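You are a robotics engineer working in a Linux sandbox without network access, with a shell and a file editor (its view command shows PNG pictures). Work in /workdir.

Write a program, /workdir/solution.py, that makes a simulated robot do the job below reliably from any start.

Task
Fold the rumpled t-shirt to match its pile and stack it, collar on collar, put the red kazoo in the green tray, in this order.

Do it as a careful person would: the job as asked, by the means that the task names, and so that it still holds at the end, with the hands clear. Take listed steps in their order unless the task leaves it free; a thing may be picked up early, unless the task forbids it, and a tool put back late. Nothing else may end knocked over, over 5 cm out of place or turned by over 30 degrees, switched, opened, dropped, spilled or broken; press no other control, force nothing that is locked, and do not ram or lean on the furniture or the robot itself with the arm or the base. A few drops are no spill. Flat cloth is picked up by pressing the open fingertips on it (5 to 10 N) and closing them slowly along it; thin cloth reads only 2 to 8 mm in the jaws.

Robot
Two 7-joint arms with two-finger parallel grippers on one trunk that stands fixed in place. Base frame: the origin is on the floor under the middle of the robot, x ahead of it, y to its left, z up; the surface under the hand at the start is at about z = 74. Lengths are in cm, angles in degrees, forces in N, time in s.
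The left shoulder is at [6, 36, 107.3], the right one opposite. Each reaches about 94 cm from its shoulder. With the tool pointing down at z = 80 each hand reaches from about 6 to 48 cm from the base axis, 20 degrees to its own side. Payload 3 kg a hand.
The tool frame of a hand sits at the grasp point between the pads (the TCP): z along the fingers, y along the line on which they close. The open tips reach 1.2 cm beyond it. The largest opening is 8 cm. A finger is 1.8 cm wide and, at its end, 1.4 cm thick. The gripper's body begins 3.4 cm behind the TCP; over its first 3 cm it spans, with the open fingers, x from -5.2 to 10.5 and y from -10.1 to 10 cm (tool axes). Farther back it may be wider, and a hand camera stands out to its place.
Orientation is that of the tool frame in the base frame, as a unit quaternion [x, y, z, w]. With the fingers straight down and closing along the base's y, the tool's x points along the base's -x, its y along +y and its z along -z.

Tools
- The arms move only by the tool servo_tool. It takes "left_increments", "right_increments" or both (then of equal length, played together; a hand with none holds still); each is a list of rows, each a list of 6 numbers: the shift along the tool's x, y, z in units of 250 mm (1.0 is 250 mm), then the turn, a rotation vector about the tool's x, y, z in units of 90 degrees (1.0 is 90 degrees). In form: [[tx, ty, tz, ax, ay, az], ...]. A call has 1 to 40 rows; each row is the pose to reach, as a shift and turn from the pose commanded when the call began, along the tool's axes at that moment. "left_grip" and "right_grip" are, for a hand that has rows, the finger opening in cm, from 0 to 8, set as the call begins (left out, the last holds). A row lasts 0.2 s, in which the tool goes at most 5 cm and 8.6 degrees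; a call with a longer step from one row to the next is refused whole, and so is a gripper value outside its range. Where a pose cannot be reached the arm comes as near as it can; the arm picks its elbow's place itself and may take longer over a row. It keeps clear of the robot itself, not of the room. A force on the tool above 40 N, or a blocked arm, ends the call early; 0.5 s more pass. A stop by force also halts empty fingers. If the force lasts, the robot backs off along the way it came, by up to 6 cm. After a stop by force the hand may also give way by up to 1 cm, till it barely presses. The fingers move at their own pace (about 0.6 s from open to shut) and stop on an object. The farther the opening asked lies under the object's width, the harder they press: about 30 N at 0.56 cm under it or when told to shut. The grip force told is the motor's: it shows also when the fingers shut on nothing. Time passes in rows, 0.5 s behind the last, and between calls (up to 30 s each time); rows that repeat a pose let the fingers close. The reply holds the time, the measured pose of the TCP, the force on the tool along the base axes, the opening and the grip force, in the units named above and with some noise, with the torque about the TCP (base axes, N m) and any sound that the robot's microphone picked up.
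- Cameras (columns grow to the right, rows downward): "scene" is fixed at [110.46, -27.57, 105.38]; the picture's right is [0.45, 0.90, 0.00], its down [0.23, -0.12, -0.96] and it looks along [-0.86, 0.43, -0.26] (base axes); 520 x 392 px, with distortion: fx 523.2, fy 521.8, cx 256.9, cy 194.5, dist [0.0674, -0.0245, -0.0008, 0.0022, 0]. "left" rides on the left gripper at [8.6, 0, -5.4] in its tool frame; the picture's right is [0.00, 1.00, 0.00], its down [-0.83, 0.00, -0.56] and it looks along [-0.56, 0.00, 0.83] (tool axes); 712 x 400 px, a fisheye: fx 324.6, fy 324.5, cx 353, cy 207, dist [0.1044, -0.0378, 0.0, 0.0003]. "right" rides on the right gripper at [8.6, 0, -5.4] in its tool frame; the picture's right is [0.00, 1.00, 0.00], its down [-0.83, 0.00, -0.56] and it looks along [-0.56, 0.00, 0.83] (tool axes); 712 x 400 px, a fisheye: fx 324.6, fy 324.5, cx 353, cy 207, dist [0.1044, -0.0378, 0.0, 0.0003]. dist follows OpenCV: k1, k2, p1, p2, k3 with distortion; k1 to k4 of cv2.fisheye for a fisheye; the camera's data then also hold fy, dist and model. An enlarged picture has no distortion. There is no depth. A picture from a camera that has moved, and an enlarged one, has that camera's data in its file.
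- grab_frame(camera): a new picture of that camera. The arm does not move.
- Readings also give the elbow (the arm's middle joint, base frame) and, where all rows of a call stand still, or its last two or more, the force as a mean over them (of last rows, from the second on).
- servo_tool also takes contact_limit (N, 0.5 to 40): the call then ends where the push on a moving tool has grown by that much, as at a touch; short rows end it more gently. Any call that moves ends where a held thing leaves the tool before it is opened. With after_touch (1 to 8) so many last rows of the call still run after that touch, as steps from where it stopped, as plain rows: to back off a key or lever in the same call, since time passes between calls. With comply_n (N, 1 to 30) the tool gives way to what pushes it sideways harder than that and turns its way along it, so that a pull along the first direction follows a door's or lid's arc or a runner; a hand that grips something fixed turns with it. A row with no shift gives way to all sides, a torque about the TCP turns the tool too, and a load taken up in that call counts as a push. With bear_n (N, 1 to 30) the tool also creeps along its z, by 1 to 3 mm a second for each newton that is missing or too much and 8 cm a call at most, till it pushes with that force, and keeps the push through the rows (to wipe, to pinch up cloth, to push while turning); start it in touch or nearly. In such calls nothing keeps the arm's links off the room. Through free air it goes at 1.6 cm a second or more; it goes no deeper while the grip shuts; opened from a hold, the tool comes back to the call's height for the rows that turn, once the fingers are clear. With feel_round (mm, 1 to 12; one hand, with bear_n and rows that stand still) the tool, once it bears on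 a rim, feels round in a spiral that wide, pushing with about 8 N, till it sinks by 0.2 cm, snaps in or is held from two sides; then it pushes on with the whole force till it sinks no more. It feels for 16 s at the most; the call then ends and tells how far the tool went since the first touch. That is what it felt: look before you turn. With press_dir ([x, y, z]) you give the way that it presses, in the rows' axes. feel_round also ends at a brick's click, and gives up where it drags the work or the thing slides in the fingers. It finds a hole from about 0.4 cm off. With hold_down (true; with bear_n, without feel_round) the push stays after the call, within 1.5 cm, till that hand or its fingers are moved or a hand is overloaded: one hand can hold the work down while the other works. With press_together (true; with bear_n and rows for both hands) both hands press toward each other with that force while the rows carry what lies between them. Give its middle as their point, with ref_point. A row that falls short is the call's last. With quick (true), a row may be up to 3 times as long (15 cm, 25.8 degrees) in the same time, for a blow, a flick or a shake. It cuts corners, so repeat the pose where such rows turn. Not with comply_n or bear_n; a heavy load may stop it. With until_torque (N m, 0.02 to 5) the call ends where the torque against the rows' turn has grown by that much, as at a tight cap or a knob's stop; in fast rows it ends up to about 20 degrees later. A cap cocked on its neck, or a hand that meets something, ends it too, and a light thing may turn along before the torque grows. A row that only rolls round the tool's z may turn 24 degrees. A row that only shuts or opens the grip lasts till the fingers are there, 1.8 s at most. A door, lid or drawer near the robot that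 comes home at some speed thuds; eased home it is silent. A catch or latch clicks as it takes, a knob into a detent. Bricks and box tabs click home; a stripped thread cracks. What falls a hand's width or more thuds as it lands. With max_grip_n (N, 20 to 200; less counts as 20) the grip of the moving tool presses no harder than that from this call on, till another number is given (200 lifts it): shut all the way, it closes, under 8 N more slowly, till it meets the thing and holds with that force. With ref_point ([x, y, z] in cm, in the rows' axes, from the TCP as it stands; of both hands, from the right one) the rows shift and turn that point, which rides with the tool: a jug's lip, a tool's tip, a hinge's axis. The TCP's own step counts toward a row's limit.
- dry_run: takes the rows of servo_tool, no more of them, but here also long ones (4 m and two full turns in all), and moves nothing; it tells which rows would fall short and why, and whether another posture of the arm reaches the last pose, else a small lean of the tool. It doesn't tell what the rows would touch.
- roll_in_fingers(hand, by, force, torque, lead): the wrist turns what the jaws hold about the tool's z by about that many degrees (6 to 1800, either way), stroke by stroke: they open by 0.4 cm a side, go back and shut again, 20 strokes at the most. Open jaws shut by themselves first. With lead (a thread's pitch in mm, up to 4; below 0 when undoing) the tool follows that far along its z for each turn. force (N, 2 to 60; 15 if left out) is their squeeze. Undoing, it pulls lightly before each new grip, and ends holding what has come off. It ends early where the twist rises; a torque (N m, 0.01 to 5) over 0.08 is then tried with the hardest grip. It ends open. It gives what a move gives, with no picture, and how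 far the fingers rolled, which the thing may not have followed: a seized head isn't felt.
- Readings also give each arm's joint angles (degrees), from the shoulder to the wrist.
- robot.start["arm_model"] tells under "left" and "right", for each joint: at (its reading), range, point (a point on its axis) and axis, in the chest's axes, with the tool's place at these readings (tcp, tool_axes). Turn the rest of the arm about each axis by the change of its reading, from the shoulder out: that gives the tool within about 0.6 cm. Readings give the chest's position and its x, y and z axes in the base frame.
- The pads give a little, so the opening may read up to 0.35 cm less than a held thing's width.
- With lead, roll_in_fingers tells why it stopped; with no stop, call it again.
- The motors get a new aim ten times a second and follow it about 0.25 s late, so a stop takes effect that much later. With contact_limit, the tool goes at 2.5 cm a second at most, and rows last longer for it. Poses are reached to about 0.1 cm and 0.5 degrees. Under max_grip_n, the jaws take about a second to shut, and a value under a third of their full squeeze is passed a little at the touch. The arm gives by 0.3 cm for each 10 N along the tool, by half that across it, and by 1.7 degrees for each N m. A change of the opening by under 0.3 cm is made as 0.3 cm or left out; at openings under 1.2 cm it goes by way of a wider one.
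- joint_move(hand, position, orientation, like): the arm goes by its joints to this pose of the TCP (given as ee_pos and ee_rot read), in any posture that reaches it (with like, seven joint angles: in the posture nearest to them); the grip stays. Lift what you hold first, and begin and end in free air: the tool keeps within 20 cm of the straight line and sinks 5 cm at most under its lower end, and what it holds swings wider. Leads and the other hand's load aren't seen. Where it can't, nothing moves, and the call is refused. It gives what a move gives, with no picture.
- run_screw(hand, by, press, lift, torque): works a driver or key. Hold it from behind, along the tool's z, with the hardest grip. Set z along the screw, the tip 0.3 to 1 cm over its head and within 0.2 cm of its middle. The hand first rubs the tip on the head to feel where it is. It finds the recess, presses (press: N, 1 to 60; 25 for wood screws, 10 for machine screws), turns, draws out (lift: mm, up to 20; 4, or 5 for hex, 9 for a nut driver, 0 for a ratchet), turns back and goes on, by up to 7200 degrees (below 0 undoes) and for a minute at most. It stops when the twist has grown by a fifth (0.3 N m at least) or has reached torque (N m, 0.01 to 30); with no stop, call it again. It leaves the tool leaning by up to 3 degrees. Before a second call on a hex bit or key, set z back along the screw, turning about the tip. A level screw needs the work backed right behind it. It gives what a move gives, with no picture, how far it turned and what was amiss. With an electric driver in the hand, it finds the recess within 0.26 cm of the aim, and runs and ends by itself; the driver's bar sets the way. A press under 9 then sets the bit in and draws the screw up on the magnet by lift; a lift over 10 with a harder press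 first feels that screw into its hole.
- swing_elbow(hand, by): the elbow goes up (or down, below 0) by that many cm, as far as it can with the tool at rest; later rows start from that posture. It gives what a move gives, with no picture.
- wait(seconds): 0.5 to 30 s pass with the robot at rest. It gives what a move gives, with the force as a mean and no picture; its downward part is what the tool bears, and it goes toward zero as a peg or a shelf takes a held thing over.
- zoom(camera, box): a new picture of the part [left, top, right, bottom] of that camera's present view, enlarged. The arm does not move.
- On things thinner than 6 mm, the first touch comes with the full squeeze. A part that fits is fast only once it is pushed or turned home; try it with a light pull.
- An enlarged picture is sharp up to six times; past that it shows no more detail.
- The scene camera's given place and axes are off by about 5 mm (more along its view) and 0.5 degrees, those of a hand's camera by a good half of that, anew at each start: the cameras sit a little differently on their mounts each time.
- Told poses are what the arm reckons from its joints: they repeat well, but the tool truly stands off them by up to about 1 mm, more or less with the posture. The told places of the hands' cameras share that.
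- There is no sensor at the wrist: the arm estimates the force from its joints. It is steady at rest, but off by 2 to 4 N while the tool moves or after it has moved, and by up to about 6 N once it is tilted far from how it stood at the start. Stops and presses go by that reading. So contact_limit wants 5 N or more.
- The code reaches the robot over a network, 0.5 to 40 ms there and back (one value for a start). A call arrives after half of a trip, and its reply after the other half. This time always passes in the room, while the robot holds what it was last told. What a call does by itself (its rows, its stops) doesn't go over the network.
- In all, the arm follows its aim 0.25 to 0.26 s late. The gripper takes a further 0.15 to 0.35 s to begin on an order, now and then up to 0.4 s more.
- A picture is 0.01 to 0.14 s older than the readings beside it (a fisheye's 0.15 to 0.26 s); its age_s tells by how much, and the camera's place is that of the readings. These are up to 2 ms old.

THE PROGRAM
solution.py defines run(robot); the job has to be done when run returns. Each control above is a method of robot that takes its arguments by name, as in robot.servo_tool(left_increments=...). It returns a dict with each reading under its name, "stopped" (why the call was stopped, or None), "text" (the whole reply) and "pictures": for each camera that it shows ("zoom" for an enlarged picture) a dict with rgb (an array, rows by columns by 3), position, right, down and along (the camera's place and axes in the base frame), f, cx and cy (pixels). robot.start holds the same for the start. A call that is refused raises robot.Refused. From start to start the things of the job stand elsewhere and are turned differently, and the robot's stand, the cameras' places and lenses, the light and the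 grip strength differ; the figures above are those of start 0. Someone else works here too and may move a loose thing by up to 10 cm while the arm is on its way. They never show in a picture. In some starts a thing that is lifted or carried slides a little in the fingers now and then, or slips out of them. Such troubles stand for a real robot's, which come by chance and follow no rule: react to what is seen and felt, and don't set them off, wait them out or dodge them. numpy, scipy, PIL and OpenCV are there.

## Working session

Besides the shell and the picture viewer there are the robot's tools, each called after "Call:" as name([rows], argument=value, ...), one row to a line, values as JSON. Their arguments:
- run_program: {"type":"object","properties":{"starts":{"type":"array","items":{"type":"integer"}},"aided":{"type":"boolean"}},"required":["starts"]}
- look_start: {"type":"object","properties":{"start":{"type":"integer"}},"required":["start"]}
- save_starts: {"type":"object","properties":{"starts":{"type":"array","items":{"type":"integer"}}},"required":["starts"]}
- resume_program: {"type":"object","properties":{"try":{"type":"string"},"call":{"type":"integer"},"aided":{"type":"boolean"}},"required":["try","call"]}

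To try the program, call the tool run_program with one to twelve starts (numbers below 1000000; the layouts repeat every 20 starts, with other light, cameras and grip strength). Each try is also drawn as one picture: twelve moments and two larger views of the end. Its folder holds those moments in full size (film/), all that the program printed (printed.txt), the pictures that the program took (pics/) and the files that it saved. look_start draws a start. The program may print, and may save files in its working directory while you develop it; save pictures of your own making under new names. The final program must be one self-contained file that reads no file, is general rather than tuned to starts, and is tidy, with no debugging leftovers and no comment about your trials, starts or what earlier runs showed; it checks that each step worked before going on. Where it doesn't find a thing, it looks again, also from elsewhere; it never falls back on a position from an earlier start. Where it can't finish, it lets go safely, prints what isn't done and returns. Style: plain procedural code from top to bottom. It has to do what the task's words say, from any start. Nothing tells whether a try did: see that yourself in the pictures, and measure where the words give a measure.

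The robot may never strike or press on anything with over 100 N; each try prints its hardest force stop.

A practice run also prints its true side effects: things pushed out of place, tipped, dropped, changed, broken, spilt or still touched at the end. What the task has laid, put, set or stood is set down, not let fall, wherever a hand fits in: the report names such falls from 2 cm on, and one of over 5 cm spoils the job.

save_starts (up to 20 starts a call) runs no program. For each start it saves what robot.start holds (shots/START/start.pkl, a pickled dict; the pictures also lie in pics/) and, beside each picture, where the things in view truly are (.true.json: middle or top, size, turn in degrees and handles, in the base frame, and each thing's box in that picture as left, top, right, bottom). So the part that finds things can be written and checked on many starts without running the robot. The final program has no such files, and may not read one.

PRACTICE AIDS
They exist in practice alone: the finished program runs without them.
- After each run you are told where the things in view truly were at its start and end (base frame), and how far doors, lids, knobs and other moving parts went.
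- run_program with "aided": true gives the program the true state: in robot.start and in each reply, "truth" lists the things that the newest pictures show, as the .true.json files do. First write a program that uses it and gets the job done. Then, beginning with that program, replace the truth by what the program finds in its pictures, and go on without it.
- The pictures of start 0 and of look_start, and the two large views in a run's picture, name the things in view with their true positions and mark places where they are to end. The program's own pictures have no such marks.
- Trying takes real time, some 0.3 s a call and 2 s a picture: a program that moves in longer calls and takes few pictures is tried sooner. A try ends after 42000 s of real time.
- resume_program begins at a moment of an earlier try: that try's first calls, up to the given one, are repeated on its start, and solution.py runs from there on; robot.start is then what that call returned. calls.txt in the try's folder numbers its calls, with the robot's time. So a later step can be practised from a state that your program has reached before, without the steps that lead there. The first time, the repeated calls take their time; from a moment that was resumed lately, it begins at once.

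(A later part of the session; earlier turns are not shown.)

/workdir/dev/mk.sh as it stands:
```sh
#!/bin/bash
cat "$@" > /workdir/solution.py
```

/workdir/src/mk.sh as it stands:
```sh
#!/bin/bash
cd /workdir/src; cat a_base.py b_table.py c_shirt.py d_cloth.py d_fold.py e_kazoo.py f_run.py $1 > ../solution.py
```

View /workdir/dev/t.png

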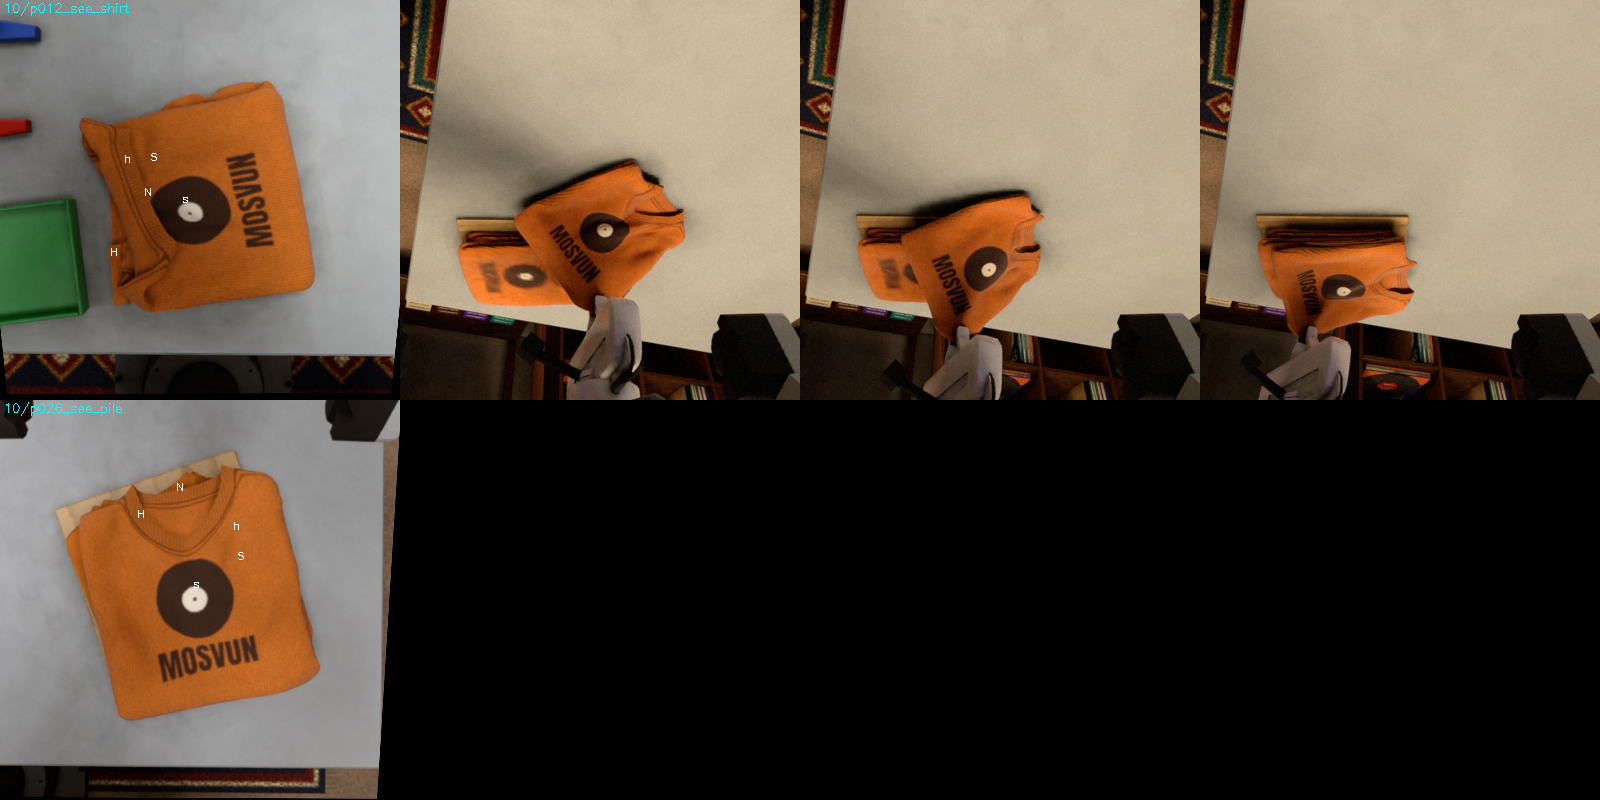

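```bash
cd /workdir; ls; ls src dev runs; wc -l src/*.py; cat mk.sh src/mkx.sh
```

```text
dev
pics
runs
shots
solution.py
src
start0
dev:
e1.py
e2.py
e3.py
last.sh
lib0.py
lib1.py
m_left.png
m_right.png
m_scene.png
mg.py
mk.sh
mock.py
mock0.py
mont.py
sheet.py
sheet2.py
t.png
t2.png
v1.py
v2.py
v3.py
v4.py
v5.py

runs:
002_start3
003_start0
004_start1
004_start2
004_start3
004_start8
005_start0
005_start1
005_start10
005_start11
005_start14
005_start2
005_start3
005_start4
005_start5
005_start6
005_start7
005_start8
006_start0
006_start1
006_start10
006_start11
006_start14
006_start2
006_start3
006_start4
006_start5
006_start6
006_start7
006_start8
007_start0
007_start12
007_start13
007_start14
007_start15
007_start16
007_start17
007_start18
007_start19
007_start2
007_start7
007_start9
008_start0
008_start1
008_start10
008_start11
008_start2
008_start3
008_start4
008_start5
008_start6
008_start7
008_start8
008_start9
009_start10
010_start10
011_start10
012_start10
013_start10

src:
a_base.py
b_table.py
c_shirt.py
d_cloth.py
d_fold.py
e_kazoo.py
f_run.py
hook.py
mk.sh
mkx.sh
probe.py
x0.py
x1.py
x2.py
xr.py
  252 src/a_base.py
  109 src/b_table.py
  175 src/c_shirt.py
  330 src/d_cloth.py
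  199 src/d_fold.py
   81 src/e_kazoo.py
   22 src/f_run.py
   41 src/hook.py
   34 src/probe.py
  113 src/x0.py
  115 src/x1.py
   50 src/x2.py
    9 src/xr.py
 1530 total
#!/bin/bash
cd /workdir/src; cat a_base.py b_table.py c_shirt.py d_cloth.py d_fold.py e_kazoo.py $@ hook.py > ../solution.pycat: mk.sh: No such file or directory
```

```bash
cd /workdir; cat src/a_base.py src/b_table.py
```

```text
"""Fold the rumpled t-shirt, stack it on its pile, then put the red kazoo in the green tray.

Lengths are in cm and angles in degrees, in the base frame. A hand's pose is
[x, y, z, yaw, lean_x, lean_y]: with yaw 0 the fingers close along y, and the lean
is the level direction in which they point, as long as their angle from the vertical.
"""
from itertools import islice, product

import cv2
import numpy as np
from scipy.ndimage import gaussian_filter1d
from scipy.spatial import cKDTree
from scipy.spatial.transform import Rotation

TABLE = 74.0
HANDS = ("left", "right")
SIDE = {"left": 1, "right": -1}
SHOULDER = {"left": np.array([6, 36, 107.3]), "right": np.array([6, -36, 107.3])}
DOWN = Rotation.from_quat([0, 1, 0, 0])
REACH = 68.0  # from the shoulder to the wrist

# Maps of the table have x down the rows and y along the columns.
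CELL = 0.2
CORNER = np.array([12.0, -104.0])
GRID = np.stack(np.meshgrid(np.arange(450), np.arange(820), indexing="ij"), -1) * CELL + CORNER

now = {}  # the robot, its last reply, the poses it was sent to and what is known of the table


class Failed(Exception):
    """A step cannot be finished."""


# ---------------------------------------------------------------- geometry

def unit(angle):
    return np.array([np.cos(np.radians(angle)), np.sin(np.radians(angle))])


def heading(vector):
    return np.degrees(np.arctan2(vector[1], vector[0]))


def wrap(angle, period=360):
    return (angle + period / 2) % period - period / 2


def length(vector):
    return np.linalg.norm(vector, axis=-1)


def across(vector):
    return np.array([-vector[1], vector[0]])


def turned(points, angle):
    return np.asarray(points, float) @ np.array([unit(angle), across(unit(angle))])


def frame(pose):
    lean = Rotation.from_rotvec([pose[5], -pose[4], 0], degrees=True)
    return lean * Rotation.from_euler("z", pose[3], degrees=True) * DOWN


def wrist_distance(hand, position, lean):
    angle = np.radians(length(lean))
    fingers = np.append(np.radians(lean) * np.sinc(angle / np.pi), -np.cos(angle))
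    arm = position - 20.7 * fingers - SHOULDER[hand]
    along = arm @ fingers
    return np.hypot(along, np.sqrt(max(arm @ arm - along ** 2, 0)) - 8.8)


def pose_at(hand, place, z, yaw, lean=(0, 0)):
    """A pose that leans away from the shoulder as much as it takes to reach the place."""
    position, lean = np.append(place, z), np.array(lean, float)
    outward = unit(heading(position - SHOULDER[hand]))
    while wrist_distance(hand, position, lean) > REACH and lean @ outward < 45:
        lean = lean + outward
    return np.concatenate([position, [yaw], lean])


def easy_yaw(hand, place, yaw, period=180):
    """Of the yaws that close the fingers alike, the one in the middle of the wrist's range."""
    middle = heading(place - SHOULDER[hand][:2]) - 45 * SIDE[hand]
    return middle + wrap(yaw - middle, period)


# ---------------------------------------------------------------- moving

def measured(hand, near_yaw):
    rotation = Rotation.from_quat(now["reply"][hand + "_ee_rot"])
    fingers = rotation.apply([0, 0, 1])
    lean = unit(heading(fingers)) * np.degrees(np.arccos(np.clip(-fingers[2], -1, 1)))
    spin = frame([0, 0, 0, near_yaw, *lean]).inv() * rotation
    yaw = near_yaw - spin.as_rotvec(degrees=True)[2]
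    return np.concatenate([now["reply"][hand + "_ee_pos"], [yaw], lean])


def gap(hand):
    return now["reply"][hand + "_finger_gap"]


def increments(hand, poses):
    origin = now[hand]
    back = frame(origin).inv()
    return [np.append(back.apply(pose[:3] - origin[:3]) / 25,
                      (back * frame(pose)).as_rotvec(degrees=True) / 90).tolist() for pose in poses]


def move(paths, steps, grip=None, pressing=False, **options):
    """Take each hand through its way points, at so many cm a row; tell whether they got there."""
    steps = np.broadcast_to(steps, len(next(iter(paths.values()))))
    rows = {hand: [now[hand]] for hand in paths}
    for index, step in enumerate(steps):
        legs = {hand: path[index] - rows[hand][-1] for hand, path in paths.items()}
        swing = 20 if step > 5 else 8.3
        count = max(max(length(leg[:3]) / step, length(leg[3:]) / swing) for leg in legs.values())
        count = max(1, int(np.ceil(count - 1e-6)))
        for hand, leg in legs.items():
            rows[hand] += [rows[hand][-1] + leg * (k + 1) / count for k in range(count)]
    if max(steps) > 5:
        options["quick"] = True
    for first in range(1, len(next(iter(rows.values()))), 40):
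        parts = {hand: poses[first:first + 40] for hand, poses in rows.items()}
        orders = {hand + "_increments": increments(hand, poses) for hand, poses in parts.items()}
        if grip is not None:
            orders.update({hand + "_grip": grip for hand in paths})
        now["reply"] = now["robot"].servo_tool(**orders, **options)
        arrived = not now["reply"]["stopped"]
        for hand, poses in parts.items():
            actual = measured(hand, poses[-1][3])
            error = actual - poses[-1]
            arrived = arrived and length(error[:3]) < 1.5 and length(error[3:]) < 5
            slack = 1.0 if pressing else 0.35
            exact = length(error[:3]) < slack and length(error[3:]) < 3.5 * slack
            now[hand] = poses[-1] if exact and not now["reply"]["stopped"] else actual
        if not arrived:
            return False
    return True


def raised(hand, by):
    return now[hand] + [0, 0, by, 0, 0, 0]


def rest_pose(hand):
    return pose_at(hand, [40, 38 * SIDE[hand]], 108, -30 * SIDE[hand])


# ---------------------------------------------------------------- seeing

def project(picture, points):
    offset = np.asarray(points, np.float32) - np.float32(picture["position"])
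    x, y, z = (offset @ np.float32(picture[axis]) for axis in ("right", "down", "along"))
    if picture.get("model") == "fisheye":
        radius = np.hypot(x, y) + 1e-6
        angle = np.arctan2(radius, z)
        scale = angle * np.polyval([*picture["dist"][::-1], 1], angle ** 2) / radius
        scale = np.where(angle < 1.2, scale, 1e4)
    else:
        scale = 1 / np.maximum(z, 1e-3)
    return np.stack([picture["f"] * x * scale + picture["cx"],
                     picture.get("fy", picture["f"]) * y * scale + picture["cy"]], -1).astype(np.float32)


def from_above(picture, z, grid=GRID):
    """The picture as a map of the level plane at z, with the grey table's colour as 1."""
    pixels = picture["rgb"][::4, ::4].reshape(-1, 3).astype(np.float32)
    grey = pixels[(pixels.min(1) > 0.62 * pixels.max(1)) & (pixels.max(1) > 45)]
    white = np.median(grey, 0) if len(grey) else np.float32([110] * 3)
    image = cv2.GaussianBlur(picture["rgb"].astype(np.float32), (0, 0), 0.6) / white
    spots = project(picture, np.dstack([grid, np.full(grid.shape[:2], z)]))
    return cv2.remap(image, spots, None, cv2.INTER_LINEAR)


def coloured(image, name):
    red, green, blue = np.moveaxis(image, -1, 0)
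    warm = (green - blue) / np.maximum(red - blue, 1e-3)  # 0 is red, 1 is yellow
    if name == "orange":
        return (red > 0.2) & (warm > 0.26) & (green < 0.69 * red) & (blue < 0.42 * red)
    if name == "red":
        return (red > 0.3) & (abs(warm) < 0.24) & (np.maximum(green, blue) < 0.68 * red)
    if name == "green":
        return (green > 0.15) & (np.maximum(red, blue) < 0.8 * green)
    if name == "blue":
        return (blue > 0.25) & (np.maximum(red, green) < 0.76 * blue)
    return (image.min(-1) > 0.75 * image.max(-1)) & (image.min(-1) > 0.4)


def grown(mask, by):
    """The mask widened by so many cm, or narrowed if that is negative."""
    if by < 0:
        return ~grown(~mask, -by)
    return cv2.distanceTransform((~mask).astype(np.uint8), cv2.DIST_L2, 5) * CELL <= by


def patches(mask, least):
    """The mask's patches of at least so many square cm, largest first and with their holes filled."""
    contours = cv2.findContours(mask.astype(np.uint8), cv2.RETR_EXTERNAL, cv2.CHAIN_APPROX_NONE)[0]
    contours = [contour for contour in contours if cv2.contourArea(contour) * CELL ** 2 >= least]
    contours.sort(key=cv2.contourArea, reverse=True)
    return [cv2.drawContours(np.zeros(mask.shape, np.uint8), [contour], -1, 1, -1) > 0 for contour in contours]


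def polygon(points):
    cells = np.round((np.asarray(points) - CORNER)[:, ::-1] / CELL).astype(np.int32)
    return cv2.fillPoly(np.zeros(GRID.shape[:2], np.uint8), [cells], 1) > 0


def hull(points):
    return cv2.convexHull(np.float32(points))[:, 0]


def at(image, points):
    cells = np.round((np.asarray(points) - CORNER) / CELL).astype(int)
    cells = np.clip(cells, 0, np.array(image.shape[:2]) - 1)
    return image[cells[..., 0], cells[..., 1]]


def box(mask):
    """Middle, length, width and long direction of the smallest rectangle round a patch."""
    middle, (first, second), angle = cv2.minAreaRect(np.float32(GRID[mask]))
    return np.array(middle), max(first, second), min(first, second), angle + 90 * (second > first)


def view_pose(hand, place, height, yaw=0, lean=28):
    """Where the hand holds its camera so high over a place, or as little aslant as its reach allows."""
    for slant in range(0, 41, 2):
        pose = np.concatenate([[0, 0, 0, yaw], (slant - lean) * unit(yaw)])
        up, back = height * unit(slant)
        pose[:3] = np.append(place - back * unit(yaw), TABLE + up) - frame(pose).apply([8.6, 0, -5.4])
        if wrist_distance(hand, pose[:3], pose[4:]) < REACH:
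            break
    return pose


def snap(hand, region=None):
    """A picture from this hand's camera, enlarged to the given points if there are any."""
    if region is None:
        return now["robot"].grab_frame(camera=hand)["pictures"][hand]
    pose, lens = now[hand], now["robot"].start["pictures"][hand]
    axes = frame(pose).apply([[8.6, 0, -5.4], [0, 1, 0], [-0.83, 0, -0.56], [-0.56, 0, 0.83]])
    camera = dict(lens, position=pose[:3] + axes[0], right=axes[1], down=axes[2], along=axes[3])
    spots = project(camera, np.column_stack([region, np.full(len(region), TABLE)]))
    limits = np.clip([spots.min(0), spots.max(0)], 0, lens["rgb"].shape[1::-1])
    return now["robot"].zoom(camera=hand, box=[int(value) for value in limits.ravel()])["pictures"]["zoom"]


def look(hand, place, height, yaw=0):
    pose = view_pose(hand, place, height, yaw)
    move({hand: [pose] * 3}, 9, grip=8)
    return snap(hand)


# ---------------------------------------------------------------- the table

def table_top(picture, image):
    """The rectangle round the grey top, leaving out the part of the picture that shows the fingers."""
    spots = (project(picture, np.dstack([GRID, np.full(GRID.shape[:2], TABLE)]))
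             - [picture["cx"], picture["cy"]]) / picture["f"]
    fingers = (spots[..., 1] > 0.22) & (abs(spots[..., 0]) > 0.27)
    grey = patches(grown(coloured(image, "grey") & ~fingers, -1.0), 500)
    if not grey:
        return np.zeros_like(fingers)
    return grown(polygon(cv2.boxPoints(cv2.minAreaRect(np.float32(GRID[grey[0]])))), 0.6)


def things_of(image, colour):
    """The patches of a colour on the table, joined across small gaps such as a kazoo's cap."""
    mask = coloured(image, colour) & grown(now["table"], -1.0)
    solid = grown(grown(mask, -0.25), 0.45) & mask
    return patches(grown(grown(solid, 2.5), -2.45) | solid, 6)


def squareness(mask):
    _, long, wide, _ = box(mask)
    return mask.sum() * CELL ** 2 / (long * wide)


def white_label(picture, z, region):
    """Where the white middle of the print lies on the plane at z, or None."""
    image = from_above(picture, z)
    dark = grown(grown((image[..., 0] < 0.6 * np.median(image[region, 0])) & region, 0.4), -0.4)
    for disc in patches(dark, 14):
        label = grown(disc, -1.2) & (image[..., 2] > 0.55)
        if label.sum() * CELL ** 2 > 0.8:
            return GRID[label].mean(0)
    return None


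def read_print(picture, z, region):
    """The print's middle and the direction from its lettering up to the collar, or None."""
    label = white_label(picture, z, region)
    if label is None:
        return None
    text = np.array([[x, y] for x in np.arange(-6.7, -4.6, 0.25) for y in np.arange(-4.5, 4.6, 0.25)])
    angles = np.arange(-180, 180)
    shade = from_above(picture, z, label + np.array([turned(text, angle) for angle in angles]))[..., 0].mean(1)
    return label, angles[gaussian_filter1d(shade, 4, mode="wrap").argmin()]


def survey():
    """Find the table, the pile, the rumpled shirt and the things to keep clear of."""
    for place in ([47, -15], [54, -34], [47, 4], [60, -20]):
        pose = view_pose("right", place, 62, lean=22)
        move({"left": [rest_pose("left")] * 3, "right": [pose] * 3}, 9, grip=8)
        picture = snap("right")
        image = from_above(picture, TABLE)
        now["table"] = table_top(picture, image)
        shirts = sorted(patches(coloured(image, "orange") & now["table"], 150), key=squareness)
        things = [things_of(image, colour) for colour in ("green", "red", "blue")]
        if len(shirts) >= 2 and things[0] and things[1]:
            now["things"] = grown(np.any(sum(things, []), 0), 0.3)
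            now["shirt"] = GRID[shirts[0]].mean(0)
            return picture, shirts[-1]
    raise Failed("the shirt, its pile, the kazoo and the tray were not all found")


def pile_height(first, second, region):
    """The height at which two pictures agree on the place of the top shirt's print, or None."""
    spots = [white_label(picture, TABLE, region) for picture in (first, second)]
    if spots[0] is None or spots[1] is None:
        return None
    slopes = [(spot - picture["position"][:2]) / (picture["position"][2] - TABLE)
              for spot, picture in zip(spots, (first, second))]
    change = slopes[0] - slopes[1]
    return TABLE + (spots[0] - spots[1]) @ change / (change @ change)


def rectangle(middle, angle, long, wide):
    return middle + turned(np.array([[1, 1], [1, -1], [-1, -1], [-1, 1]]) * [long / 2, wide / 2], angle)


def read_pile(picture, top, near):
    """Note the top shirt's place, size and collar direction, and the room that is left on the table."""
    mask = coloured(from_above(picture, top - 1), "orange") & now["table"]
    found = [patch for patch in patches(grown(grown(mask, -0.6), 0.6), 250) if squareness(patch) > 0.85]
    if not found:
        return False
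    patch = min(found, key=lambda patch: length(GRID[patch].mean(0) - near))
    middle, long, wide, angle = box(patch)
    printed = read_print(picture, top, patch)
    if printed is None or length(middle - near) > 14:
        return False
    angle = printed[1] + wrap(angle - printed[1], 90)
    now["pile"] = {"middle": middle, "angle": angle, "long": long, "wide": wide, "top": top, "label": printed[0]}
    now["board"] = polygon(rectangle(middle, angle, long + 3, wide + 3))
    for name, free in (("room", ~(now["board"] | now["things"])), ("inside", now["table"])):
        ins, outs = (cv2.distanceTransform(side.astype(np.uint8), cv2.DIST_L2, 5) for side in (free, ~free))
        now[name] = (ins - outs) * CELL
    return True


def find_pile(overview, patch):
    near = GRID[patch].mean(0)
    for shift, height in (([0, 0], 38), ([-3, -4], 44), ([4, -2], 34)):
        picture = look("right", near + shift, height)
        top = pile_height(overview, picture, grown(patch, 3))
        if top is not None and TABLE + 1 < top < TABLE + 12 and read_pile(picture, top, near):
            return
    raise Failed("the pile could not be measured")
```

```bash
cd /workdir; cat src/c_shirt.py src/d_cloth.py
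```

```text
# ---------------------------------------------------------------- the shirt in a picture

# Half of the flat shirt: across from its middle, and up from its hem.
HEM, CUFF, COLLAR, PRINT = np.array([[14.6, 0], [24.3, 30.2], [0, 41.5], [0, 29.7]])
EDGE = [[0, 0], HEM, [14.8, 23.8], [18.6, 22.4], CUFF, [13.7, 37.6], [6.3, 41.5], [3.5, 40.6], [0, 40.3]]
SEAMS = [[[0, 1.1], [14, 1.1]], [[17.9, 23.2], [23.2, 30.5]],
         [[14.6, 24.2], [12.6, 27.5], [11.9, 31.5], [12.4, 35], [13.4, 37.2]],
         [[6, 40.3], [3.3, 39], [0, 38.6]]]
OUTLINE = np.vstack([EDGE, np.array(EDGE)[-2:0:-1] * [-1, 1]])


def samples(lines):
    """Points 1.5 cm apart along lines on both halves of the shirt, and the normals there."""
    points, normals = [], []
    for line in lines:
        for start, end in zip(np.array(line[:-1], float), np.array(line[1:], float)):
            count = max(1, round(length(end - start) / 1.5))
            points += [start + (end - start) * (k + 0.5) / count for k in range(count)]
            normals += [-across(end - start) / length(end - start)] * count
    return [np.vstack([half, np.array(half) * [-1, 1]]) for half in (points, normals)]


def contour_of(mask):
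    """The points round a patch and the outward normals there."""
    contour = max(cv2.findContours(mask.astype(np.uint8), cv2.RETR_EXTERNAL, cv2.CHAIN_APPROX_NONE)[0], key=len)
    points = contour[:, 0, ::-1] * CELL + CORNER
    tangents = gaussian_filter1d(points, 4, axis=0, order=1, mode="wrap")
    normals = tangents[:, ::-1] * [1, -1] / np.maximum(length(tangents), 1e-6)[:, None]
    if (normals * (points - points.mean(0))).sum() < 0:
        normals = -normals
    return points, normals


def dark_lines(picture, mask, z):
    """Points on the thin dark lines of stitching and creases, and the normals there."""
    low, high = GRID[mask].min(0), GRID[mask].max(0)
    grid = np.stack(np.meshgrid(*(np.arange(a, b, 0.1) for a, b in zip(low, high)), indexing="ij"), -1)
    image = from_above(picture, z, grid)
    shade = cv2.GaussianBlur(np.log(image[..., 0] + 0.05), (0, 0), 1.1)
    xx, xy, yy = (cv2.Sobel(shade, -1, columns, 2 - columns) for columns in range(3))
    ridge = (xx + yy) / 2 + np.hypot((xx - yy) / 2, xy)
    cloth = at(grown(mask, -0.5), grid) & (cv2.blur(image[..., 0], (9, 9)) > 0.68 * np.median(image[at(mask, grid), 0]))
    lines = cloth & (ridge > max(0.05, 3.2 * np.percentile(ridge[cloth], 70)))
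    angles = np.arctan2(2 * xy[lines], (xx - yy)[lines])[::2] / 2
    if len(angles) == 0:
        return CORNER[None], np.eye(2)[:1]
    return grid[lines][::2], np.column_stack([np.cos(angles), np.sin(angles)])


def placed(fit, points):
    """Points of the flat shirt, where a fit puts them on the table."""
    return np.asarray(points, float) @ fit[:2] + fit[2]


def doubled(normals):
    """Normals with their angles doubled, so that opposite ones become equal."""
    return np.column_stack([normals[:, 0] ** 2 - normals[:, 1] ** 2, 2 * normals[:, 0] * normals[:, 1]])


def rough_fits(mask, features, label):
    """The few places and turns at which the flat shirt's edges and seams meet the most of what is seen."""
    middle = GRID[mask].mean(0)
    cells = np.stack(np.meshgrid(*[np.arange(-56, 57)] * 2, indexing="ij"), -1) + middle
    near = []
    for (points, normals), period in zip(features, (360, 180)):
        maps = []
        for angle in range(0, 360, 15):
            chosen = points[abs(wrap(heading(normals.T) - angle, period)) < 20]
            empty = np.ones(cells.shape[:2], np.uint8)
            empty[tuple(np.clip(np.round(chosen - middle).astype(int) + 56, 0, 112).T)] = 0
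            maps.append(np.exp(-np.minimum(cv2.distanceTransform(empty, cv2.DIST_L2, 3), 9) ** 2 / 3.5))
        near.append(maps)
    covered = at(mask, cells).astype(np.float32)
    printed = np.zeros_like(covered) if label is None else np.exp(-length(cells - label) ** 2 / 12)
    body = np.array([[u, v] for u in range(-12, 13, 6) for v in range(3, 40, 6)])
    found = []
    for angle in range(0, 360, 6):
        terms = [(covered, point, 0.5) for point in body] + [(printed, PRINT, 20)]
        for maps, (points, normals), weight in zip(near, PATTERN, (1.0, 0.7)):
            bins = np.round((heading(normals.T) + angle) / 15).astype(int) % 24
            terms += [(maps[index], point, weight) for index, point in zip(bins, points)]
        offsets = np.round(turned([term[1] - [0, 22] for term in terms], angle)).astype(int) + 31
        score = sum(weight * image[i:i + 51, j:j + 51] for (image, _, weight), (i, j) in zip(terms, offsets))
        shift = np.array(np.unravel_index(score.argmax(), score.shape)) - 25
        found.append((score.max(), angle, middle + shift - turned([0, 22], angle)))
    fits = []
    for _, angle, origin in sorted(found, key=lambda item: -item[0]):
        if all(abs(wrap(angle - heading(fit[0]))) > 15 for fit in fits) and len(fits) < 4:
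            fits.append(np.vstack([turned(np.eye(2), angle), origin]))
    return fits


def refined(fit, features, pattern):
    """The fit drawn onto the nearest like edges and seams, with a little stretch; and how well each point meets."""
    trees = [cKDTree(np.column_stack([points, 4 * kind(normals)]))
             for (points, normals), kind in zip(features, (np.asarray, lambda n: doubled(n) / 2))]
    for reach in (2.5, 2.5, 2, 2, 1.5, 1.5, 1.2, 1.2):
        rows, goals, meets = [], [], []
        for tree, (points, normals), kind in zip(trees, pattern, (np.asarray, lambda n: doubled(n) / 2)):
            normals = normals @ fit[:2]
            distance, index = tree.query(np.column_stack([placed(fit, points), 4 * kind(normals)]))
            meets.append(np.exp(-(distance / reach) ** 2 / 2))
            weighted = normals * np.sqrt(meets[-1])[:, None]
            rows.append(np.column_stack([points[:, :1] * weighted, points[:, 1:] * weighted, weighted]))
            goals.append((tree.data[index, :2] * weighted).sum(1))
        rigid = turned(np.eye(2), heading(fit[0] - across(fit[1]))).ravel()
        rows += [25 * np.eye(6)[:4], 0.1 * np.eye(6)[4:]]
        goals += [25 * rigid, 0.1 * fit[2]]
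        fit = np.linalg.lstsq(np.vstack(rows), np.concatenate(goals), rcond=None)[0].reshape(3, 2)
    return fit, meets


PATTERN = [samples([EDGE]), samples(SEAMS)]


def read_shirt(picture, mask):
    """Fit the flat shirt to what is seen of it, and tell whether its front is up."""
    z = TABLE + 0.4
    features = [contour_of(mask), dark_lines(picture, mask, z)]
    label = white_label(picture, z, mask)
    best = None
    for fit in rough_fits(mask, features, label):
        fit, meets = refined(fit, features, PATTERN)
        flat = polygon(placed(fit, OUTLINE))
        overlap = (flat & mask).sum() / (flat | mask).sum()
        score = meets[0].sum() + 0.7 * meets[1].sum() + 30 * overlap
        if label is not None:
            score += 20 * np.exp(-length(placed(fit, PRINT) - label) ** 2 / 12)
        if best is None or score > best["score"]:
            best = {"fit": fit, "score": score, "overlap": overlap, "meets": meets}
    image = from_above(picture, z)
    chest = mask & (length(GRID - placed(best["fit"], PRINT - [0, 1.5])) < 7)
    ink = grown(grown(chest & (image[..., 0] < 0.55 * np.median(image[mask, 0])), -0.25), 0.25)
    return dict(best, mask=mask, features=features, front=ink.sum() * CELL ** 2 > 6)


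def shirt_mask(picture, near):
    """The orange patch near a place, apart from what the pile covers in this picture."""
    pile, eye = now["pile"], picture["position"]
    foot = rectangle(pile["middle"], pile["angle"], pile["long"] + 2, pile["wide"] + 2)
    top = eye[:2] + (foot - eye[:2]) * (eye[2] - TABLE) / (eye[2] - pile["top"])
    mask = coloured(from_above(picture, TABLE + 0.4), "orange") & grown(now["table"], 3)
    mask = grown(grown(mask & ~polygon(hull(np.vstack([foot, top]))), -0.3), 0.3)
    found = patches(grown(grown(mask, 0.5), -0.5) | mask, 25)
    if not found:
        return None
    return max(found, key=lambda patch: patch.sum() / (1 + (length(GRID[patch].mean(0) - near) / 20) ** 2))


def see_shirt(size=31, height=62):
    """Look down on the whole shirt with the right hand, with the left one out of the way."""
    best = None
    elsewhere = [[48, -15], [56, -40], [48, 10], [68, -15]]
    for _ in range(5):
        near = np.array(now["shirt"], float)
        pose = view_pose("right", near, height, lean=22)
        paths = {"left": rest_pose("left"), "right": pose}
        move({hand: [raised(hand, max(0, TABLE + 16 - now[hand][2]))] + [goal] * 3 for hand, goal in paths.items()},
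             9, grip=8)
        picture = snap("right", rectangle(near, 0, 2 * size, 2 * size))
        mask = shirt_mask(picture, near)
        if mask is None:
            now["shirt"], size, height = (elsewhere or [near]).pop(0), 40, 62
            continue
        best = picture, mask
        low, high = GRID[mask].min(0), GRID[mask].max(0)
        now["shirt"] = (low + high) / 2
        if (abs(np.array([low, high]) - near) < [min(size, 0.47 * height) - 1, size - 1]).all() or size > 33:
            break
        size, height = max(size + 2, 31), 62
    if best is None:
        raise Failed("the shirt was not found")
    return best


# ---------------------------------------------------------------- handling cloth

BODY = np.array([[x, y, -3.4] for x in np.linspace(-5.7, 11, 9) for y in np.linspace(-10.6, 10.6, 11)])


def clearance(pose, on_pile):
    """How far the gripper's body stays over the table and what stands on it."""
    points = pose[:3] + frame(pose).apply(BODY)
    floor = TABLE + 2.7 * at(now["things"], points[:, :2])
    if not on_pile:
        floor = np.where(at(now["board"], points[:, :2]), now["pile"]["top"], floor)
    return (points[:, 2] - floor).min()


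def pinch_poses(hand, place, yaw, turn=0, z=TABLE + 1.3, freedom=90):
    """Poses for a pinch with both fingertips level, best first; the wrist can go on by the turn."""
    middle = heading(place - SHOULDER[hand][:2]) - 45 * SIDE[hand]
    found = []
    for offset in [angle for angle in (0, 15, -15, 30, -30, 50, -50, 70, -70, 90) if abs(angle) <= freedom]:
        for flip in (0, 180):
            spin = middle + wrap(yaw + offset + flip - middle)
            strain = max(abs(spin - middle), abs(spin + turn - middle))
            for lean in (0, 10, -10, 20, -20, 30, -30):
                pose = np.concatenate([place, [z + 0.004 * abs(lean), spin], lean * unit(spin)])
                if strain < 150 and wrist_distance(hand, pose[:3], pose[4:]) < REACH + 1.5:
                    found.append((abs(offset) + 0.7 * abs(lean) + 0.1 * strain + 0.4 * max(strain - 110, 0), pose))
    found.sort(key=lambda item: item[0])
    return list(islice((pose for _, pose in found if clearance(pose, z > TABLE + 4) > 0.4), 3))


def reachable(paths):
    orders = {hand + "_increments": increments(hand, path) for hand, path in paths.items()}
    return "short" not in now["robot"].dry_run(**orders)["text"]


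def approach(hand, pose):
    above = pose_at(hand, pose[:2], pose[2] + 13, pose[3], pose[4:])
    return [above] + [pose + [0, 0, height, 0, 0, 0] for height in (3.2, 1.0, 0)]


def choose(options, then=None):
    """The best pinch pose for each hand with which the arms get there, and on along a given way."""
    for poses in sorted(product(*(enumerate(poses) for poses in options.values())),
                        key=lambda pairs: sum(rank for rank, _ in pairs))[:6]:
        poses = dict(zip(options, (pose for _, pose in poses)))
        onward = then(poses) if then else {hand: [] for hand in poses}
        if reachable({hand: approach(hand, pose)[::3] + onward[hand] for hand, pose in poses.items()}):
            return poses
    return None


def holding(hand):
    return 0.1 < gap(hand) < 2.5


def pinch(poses, width=4.0, thick=False):
    """Press the open fingertips on the cloth, close them and lift a little; tell whether all hold."""
    paths = {hand: approach(hand, pose) for hand, pose in poses.items()}
    arrived = move({hand: path + path[-1:] for hand, path in paths.items()}, [9, 4.8, 2.2, 0.5, 1],
                   grip=width, pressing=True)
    if not arrived and any(now[hand][2] > pose[2] + 4 for hand, pose in poses.items()):
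        return False
    if thick:
        move({hand: [now[hand]] * 3 for hand in poses}, 1, bear_n=8)
    elif arrived:
        force = {hand: now["reply"][hand + "_ft_force"][2] for hand in poses}
        if not all(4 < value < 16 for value in force.values()):
            move({hand: [raised(hand, np.clip((value - 8) * 0.03, -0.2, 0.6))] for hand, value in force.items()},
                 1, pressing=True)
    move({hand: [now[hand], raised(hand, 0.5), raised(hand, 1.5)] for hand in poses}, [1, 0.5, 1], grip=0)
    return all(holding(hand) for hand in poses)


def let_go(strokes, width=3.0):
    """Open, stroke the pinched tuft flat and rise."""
    move({hand: [now[hand]] + [now[hand] + [*stroke, height, 0, 0, 0] for height in (0, 5)]
          for hand, stroke in strokes.items()}, [1, 2, 2.5], grip=width)


def put_down():
    """Lay down whatever the hands still hold, clear of the other things, and let go."""
    held = [hand for hand in HANDS if holding(hand)]
    high = [hand for hand in held if now[hand][2] > TABLE + 10]
    if len(high) == 1:
        hand, other = high[0], HANDS[high[0] == "left"]
        move({other: [raised(other, max(0, TABLE + 20 - now[other][2])), rest_pose(other)]}, 8, grip=4)
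        _, origin, angle = best_place([0], rectangle(0, 0, 36, 20), [(hand, [-16, 0]), (hand, [16, 0])])
        yaw = easy_yaw(hand, origin, now[hand][3], 360)
        move({hand: [pose_at(hand, origin + [16, 0], TABLE + 48, yaw), pose_at(hand, origin - [16, 0], TABLE + 4, yaw)]}, 4.8)
        now["shirt"] = origin
    elif high:
        move({hand: [pose_at(hand, now[hand][:2], max(TABLE + 4, floor_at(now[hand][:2]) + 4), now[hand][3])]
              for hand in high}, 4.8)
    if held:
        let_go({hand: [0, 0] for hand in held}, 5)


def floor_at(place):
    return now["pile"]["top"] if at(grown(now["board"], 10), place) else TABLE


def best_place(angles, cloth, stops, swept=None, in_air=()):
    """Where and how turned cloth lies clear on the table, with the hands' stops in reach: cost, origin, angle."""
    origins = GRID[50:380:7, 200:640:7].reshape(-1, 2)
    best = (np.inf,)
    for angle in angles:
        spots = origins[:, None] + turned(cloth, angle)
        cost = (2 * np.maximum(4.5 - at(now["room"], spots).min(1), 0) ** 2
                + 1.5 * np.maximum(2.5 - at(now["inside"], spots).min(1), 0) ** 2)
        if swept is not None:
            cost += np.maximum(3 - at(now["room"], origins[:, None] + turned(swept, angle)).min(1), 0) ** 2
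        for weight, points in ((0.5, stops), (0.08, in_air)):
            for hand, point in points:
                distance = length(origins + turned(point, angle) - SHOULDER[hand][:2])
                cost += weight * (np.maximum(distance - 74, 0) ** 2 + 2 * np.maximum(30 - distance, 0) ** 2)
                cost += 0.0005 * (distance - 52) ** 2
        cost += 0.002 * (angle - np.mean(angles)) ** 2
        if cost.min() < best[0]:
            best = (cost.min(), origins[cost.argmin()], angle)
    return best


def tip_near(edge, place, outward, within=7):
    """The most outstanding point of an outline near a place, or None."""
    close = edge[length(edge - place) < within]
    if len(close) == 0:
        return None
    return close[np.argmax((close - place) @ outward - 0.3 * length(close - place))]


def inset(mask, tip, by):
    """The point so far from a tip toward the cloth behind it."""
    cloth = GRID[mask]
    return tip + by * unit(heading(cloth[length(cloth - tip) < 4].mean(0) - tip))


def workable(mask):
    """The part of the shirt on which the fingers can come down."""
    free = mask & (now["room"] > 2.5) & (now["inside"] > 0.8)
    return (patches(free, 10) or [mask])[0]


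def corners_of(shirt, side):
    """The hem corner and the cuff's tip of one side: where to pinch each, and how far it lies from its place."""
    mask = workable(shirt["mask"])
    edge = contour_of(mask)[0]
    found = []
    for corner, outward in ((HEM, [0.7, -0.7]), (CUFF, [1, 0.1])):
        place = placed(shirt["fit"], corner * [side, 1])
        tip = tip_near(edge, place, np.multiply(outward, [side, 1]) @ shirt["fit"][:2], 11)
        found.append((None, 99) if tip is None else (inset(mask, tip, 2.1), length(tip - place)))
    return found


# ---------------------------------------------------------------- spreading the shirt

def pair_poses(middle, angle, half, z, yaws):
    return {hand: pose_at(hand, middle + turned([0, SIDE[hand] * half], angle), z, yaws[hand] + angle)
            for hand in HANDS}


def pair_of(places):
    """Middle, turn from the y axis and half length of the line between the hands' places."""
    line = places["left"][:2] - places["right"][:2]
    return (places["left"][:2] + places["right"][:2]) / 2, wrap(heading(line) - 90), length(line) / 2


def plan_lay(cloth, stops, half, sides):
    """Plan to lay cloth given across and along the line between the hands, trailing to one of the sides."""
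    depth = cloth[:, 0].max()
    plans = []
    for side in sides:
        flip = [side, 1]
        ends = [(hand, [0, SIDE[hand] * half]) for hand in HANDS]
        starts = [(hand, [side * (depth + 6), SIDE[hand] * half]) for hand in HANDS]
        cost, middle, angle = best_place(range(-40, 41, 8), cloth * flip,
                                         ends + [(hand, np.multiply(point, flip)) for hand, point in stops],
                                         (cloth + [6, 0]) * flip, starts)
        plans.append((cost, {"middle": middle, "angle": angle, "side": side, "depth": depth, "half": half,
                             "centre": middle + turned([side * depth / 2, 0], angle)}))
    return min(plans, key=lambda item: item[0])[1]


def lay_out(plan, longest):
    """Lift the shirt by both hands till it hangs free, stretch it gently and draw it out flat on the table."""
    middle, angle, half = pair_of(now)
    yaws = {hand: now[hand][3] - angle for hand in HANDS}
    trail = plan["side"] * unit(plan["angle"])
    top = TABLE + plan["depth"] + 6
    run = plan["depth"] + 14
    while run > 20:
        poses = pair_poses(plan["middle"] + run * trail, plan["angle"], longest / 2, top, yaws)
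        if all(length(pose[4:]) < 32 and length(pose[:2] - SHOULDER[hand][:2]) > 26 and pose[0] > 24
               for hand, pose in poses.items()):
            break
        run -= 1
    start = plan["middle"] + run * trail
    half = min(half, longest / 2 - 3) - 0.5
    way = [pair_poses(middle + (start - middle) * part, angle + (plan["angle"] - angle) * turn, half, z, yaws)
           for part, turn, z in ((0, 0, TABLE + 9), (0.3, 0.5, top - 16), (0.7, 1, top), (1, 1, top))]
    if not move({hand: [poses[hand] for poses in way] for hand in HANDS}, [3, 6, 6, 4]):
        return False
    taut = pair_poses(start, plan["angle"], longest / 2, top, yaws)
    move({hand: [pose] for hand, pose in taut.items()}, 0.5, contact_limit=5)
    if not all(holding(hand) for hand in HANDS):
        return False
    half = pair_of(now)[2] - 1.3
    last = min(half, plan["half"] + 1)
    way = [pair_poses(plan["middle"] + back * trail, plan["angle"], span, z, yaws)
           for back, span, z in ((run, half, top - 1), (7, half, TABLE + 7.5), (0, last, TABLE + 2.8))]
    now["shirt"] = plan["centre"]
    if not move({hand: [poses[hand] for poses in way] for hand in HANDS}, [1, 4.8, 3]):
        return False
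    let_go({hand: -3 * trail for hand in HANDS}, 3.5)
    return True


def loose_tip(shirt, spent):
    """Where to pinch a tip of the shirt that is sharp, far out and has stitching near it."""
    mask = workable(shirt["mask"])
    cloth = GRID[mask]
    tips = hull(cloth)
    lines, body = cKDTree(shirt["features"][1][0]), cKDTree(cloth)
    sharp = 1 - body.query_ball_point(tips, 4, return_length=True) * CELL ** 2 / 25
    score = 2 * sharp + length(tips - cloth.mean(0)) / 20 - 0.25 * np.minimum(lines.query(tips)[0], 4)
    for side in (1, -1):
        score += 0.7 * np.exp(-length(tips - placed(shirt["fit"], HEM * [side, 1])) ** 2 / 10)
    for place in spent:
        score -= 2 * np.exp(-length(tips - place) ** 2 / 50)
    for tip in tips[np.argsort(-score)]:
        place = inset(mask, tip, 1.9)
        yield place, heading(place - tip) - 90


def hang_and_spread(shirt, spent):
    """Hang the shirt from one tip, take the point that hangs lowest as well, and lay it out between the two."""
    for place, yaw in islice(loose_tip(shirt, spent), 0, 12, 2):
        poses = choose({"right": pinch_poses("right", place, yaw)})
        if poses:
            break
    else:
        return False
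    spent.append(place)
    if not pinch(poses):
        return False
    spent.clear()
    line = np.array([[x, y] for x in (-18, -9, 0, 9) for y in (-7, 7)] + [[-23, 0], [21, 0]])
    _, middle, angle = best_place(range(-60, -19, 8), line, [("left", [-20, 0]), ("left", [-4, 0]), ("right", [21, 0])])
    along = unit(angle)
    yaw = easy_yaw("right", middle, angle)
    turn = yaw - now["right"][3]
    start = middle - 23 * along
    way = [raised("right", 6), pose_at("right", (place + middle) / 2, TABLE + 30, yaw - turn / 2),
           pose_at("right", start + 4 * along, TABLE + 54, yaw), pose_at("right", start, TABLE + 54, yaw),
           pose_at("right", start, TABLE + 51, yaw), pose_at("right", middle + 21 * along, TABLE + 8, yaw)]
    now["shirt"] = middle
    if not move({"right": way}, [3, 8, 8, 2, 1.5, 4.8]) or not holding("right"):
        return False
    view = view_pose("left", middle - 17 * along + [0, 4], 38, -30, lean=22)
    move({"left": [view] * 3}, 9, grip=8)
    mask = shirt_mask(snap("left"), middle - 10 * along)
    if mask is None:
        return False
    mask = workable(mask)
    edge = contour_of(mask)[0]
    place = inset(mask, edge[np.argmax(length(edge - now["right"][:2]) * ((edge - now["right"][:2]) @ along < 0))], 2.1)
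    _, angle, half = pair_of({"left": place, "right": now["right"]})
    poses = choose({"left": pinch_poses("left", place, angle + 90, -angle)})
    if not poses or not pinch(poses):
        return False
    half = min(half + 3, 21)
    cloth = np.array([[x, k * (half + 3 - 0.4 * x)] for x in (0, 10, 20, 30) for k in (-1, 0, 1)])
    plan = plan_lay(cloth, [(hand, [22, 0]) for hand in HANDS], half, (1, -1))
    laid = lay_out(plan, 52)
    spent.append(now["right"][:2])
    return laid


def spread_by_side(shirt, side):
    """Take the shirt by one side's hem corner and cuff, and lay it flat on its front."""
    (hem, _), (cuff, _) = corners_of(shirt, side)
    sleeve_hand = "left" if (cuff - hem) @ unit(heading(hem + cuff - [12, 0]) / 2 + 90) > 0 else "right"
    hem_hand = HANDS[sleeve_hand == "left"]
    places = {sleeve_hand: cuff, hem_hand: hem}
    middle, angle, _ = pair_of(places)
    held = np.array([HEM + [-1.5, 1.5], CUFF - [2.1, 0.2]])
    along = unit(heading(held[1] - held[0]))
    axes = np.array([across(along), along * SIDE[sleeve_hand]]).T
    cloth = (np.vstack([OUTLINE, PATTERN[0][0][::3]]) - held.mean(0)) @ axes
    others = (held * [-1, 1] - held.mean(0)) @ axes
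    trailing = np.sign((placed(shirt["fit"], [0, 20]) - middle) @ unit(angle)) * (-1 if shirt["front"] else 1)
    plan = plan_lay(cloth, zip((hem_hand, sleeve_hand), others), length(held[1] - held[0]) / 2, [trailing])
    poses = choose({hand: pinch_poses(hand, place, angle + 90, plan["angle"] - angle) for hand, place in places.items()})
    return bool(poses) and pinch(poses) and lay_out(plan, 38)


def flat_enough(shirt):
    """Whether the shirt lies open on its front, with all four corners out."""
    misses = [miss for side in (1, -1) for _, miss in corners_of(shirt, side)]
    edge = shirt["features"][0][0]
    flat = polygon(placed(shirt["fit"], OUTLINE))
    middle = polygon(placed(shirt["fit"], [[-10, 1.5], [10, 1.5], [10, 38], [-10, 38]]))
    print("  flat?", np.round(misses, 1), "overlap %.2f" % shirt["overlap"], "front", shirt["front"], "score %.0f" % shirt["score"],
          "missing %.0f" % ((middle & ~shirt["mask"]).sum() * CELL ** 2), "out", (~at(grown(flat, 3), edge)).sum())
    return (not shirt["front"] and shirt["overlap"] > 0.88 and max(misses) < 4.5
            and (middle & ~shirt["mask"]).sum() * CELL ** 2 < 6 and at(grown(flat, 3), edge).all())


def spread(passes):
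    """Work on the shirt until it lies flat on its front."""
    spent, vain, before = [], 0, 0
    for count in range(passes + 1):
        shirt = read_shirt(*see_shirt())
        if flat_enough(shirt):
            return shirt
        if count == passes:
            break
        misses = {side: [miss for _, miss in corners_of(shirt, side)] for side in (1, -1)}
        side = min(misses, key=lambda side: misses[side][0] + 0.6 * misses[side][1])
        vain = vain + 1 if shirt["overlap"] < before + 0.03 else 0
        before = shirt["overlap"]
        if shirt["score"] > 58 and shirt["overlap"] > 0.42 and misses[side][0] < 7 and misses[side][1] < 10 and vain < 2:
            done = spread_by_side(shirt, side)
        else:
            done, vain, before = hang_and_spread(shirt, spent), 0, 0
        if not done:
            put_down()
    raise Failed("the shirt could not be spread flat")
```

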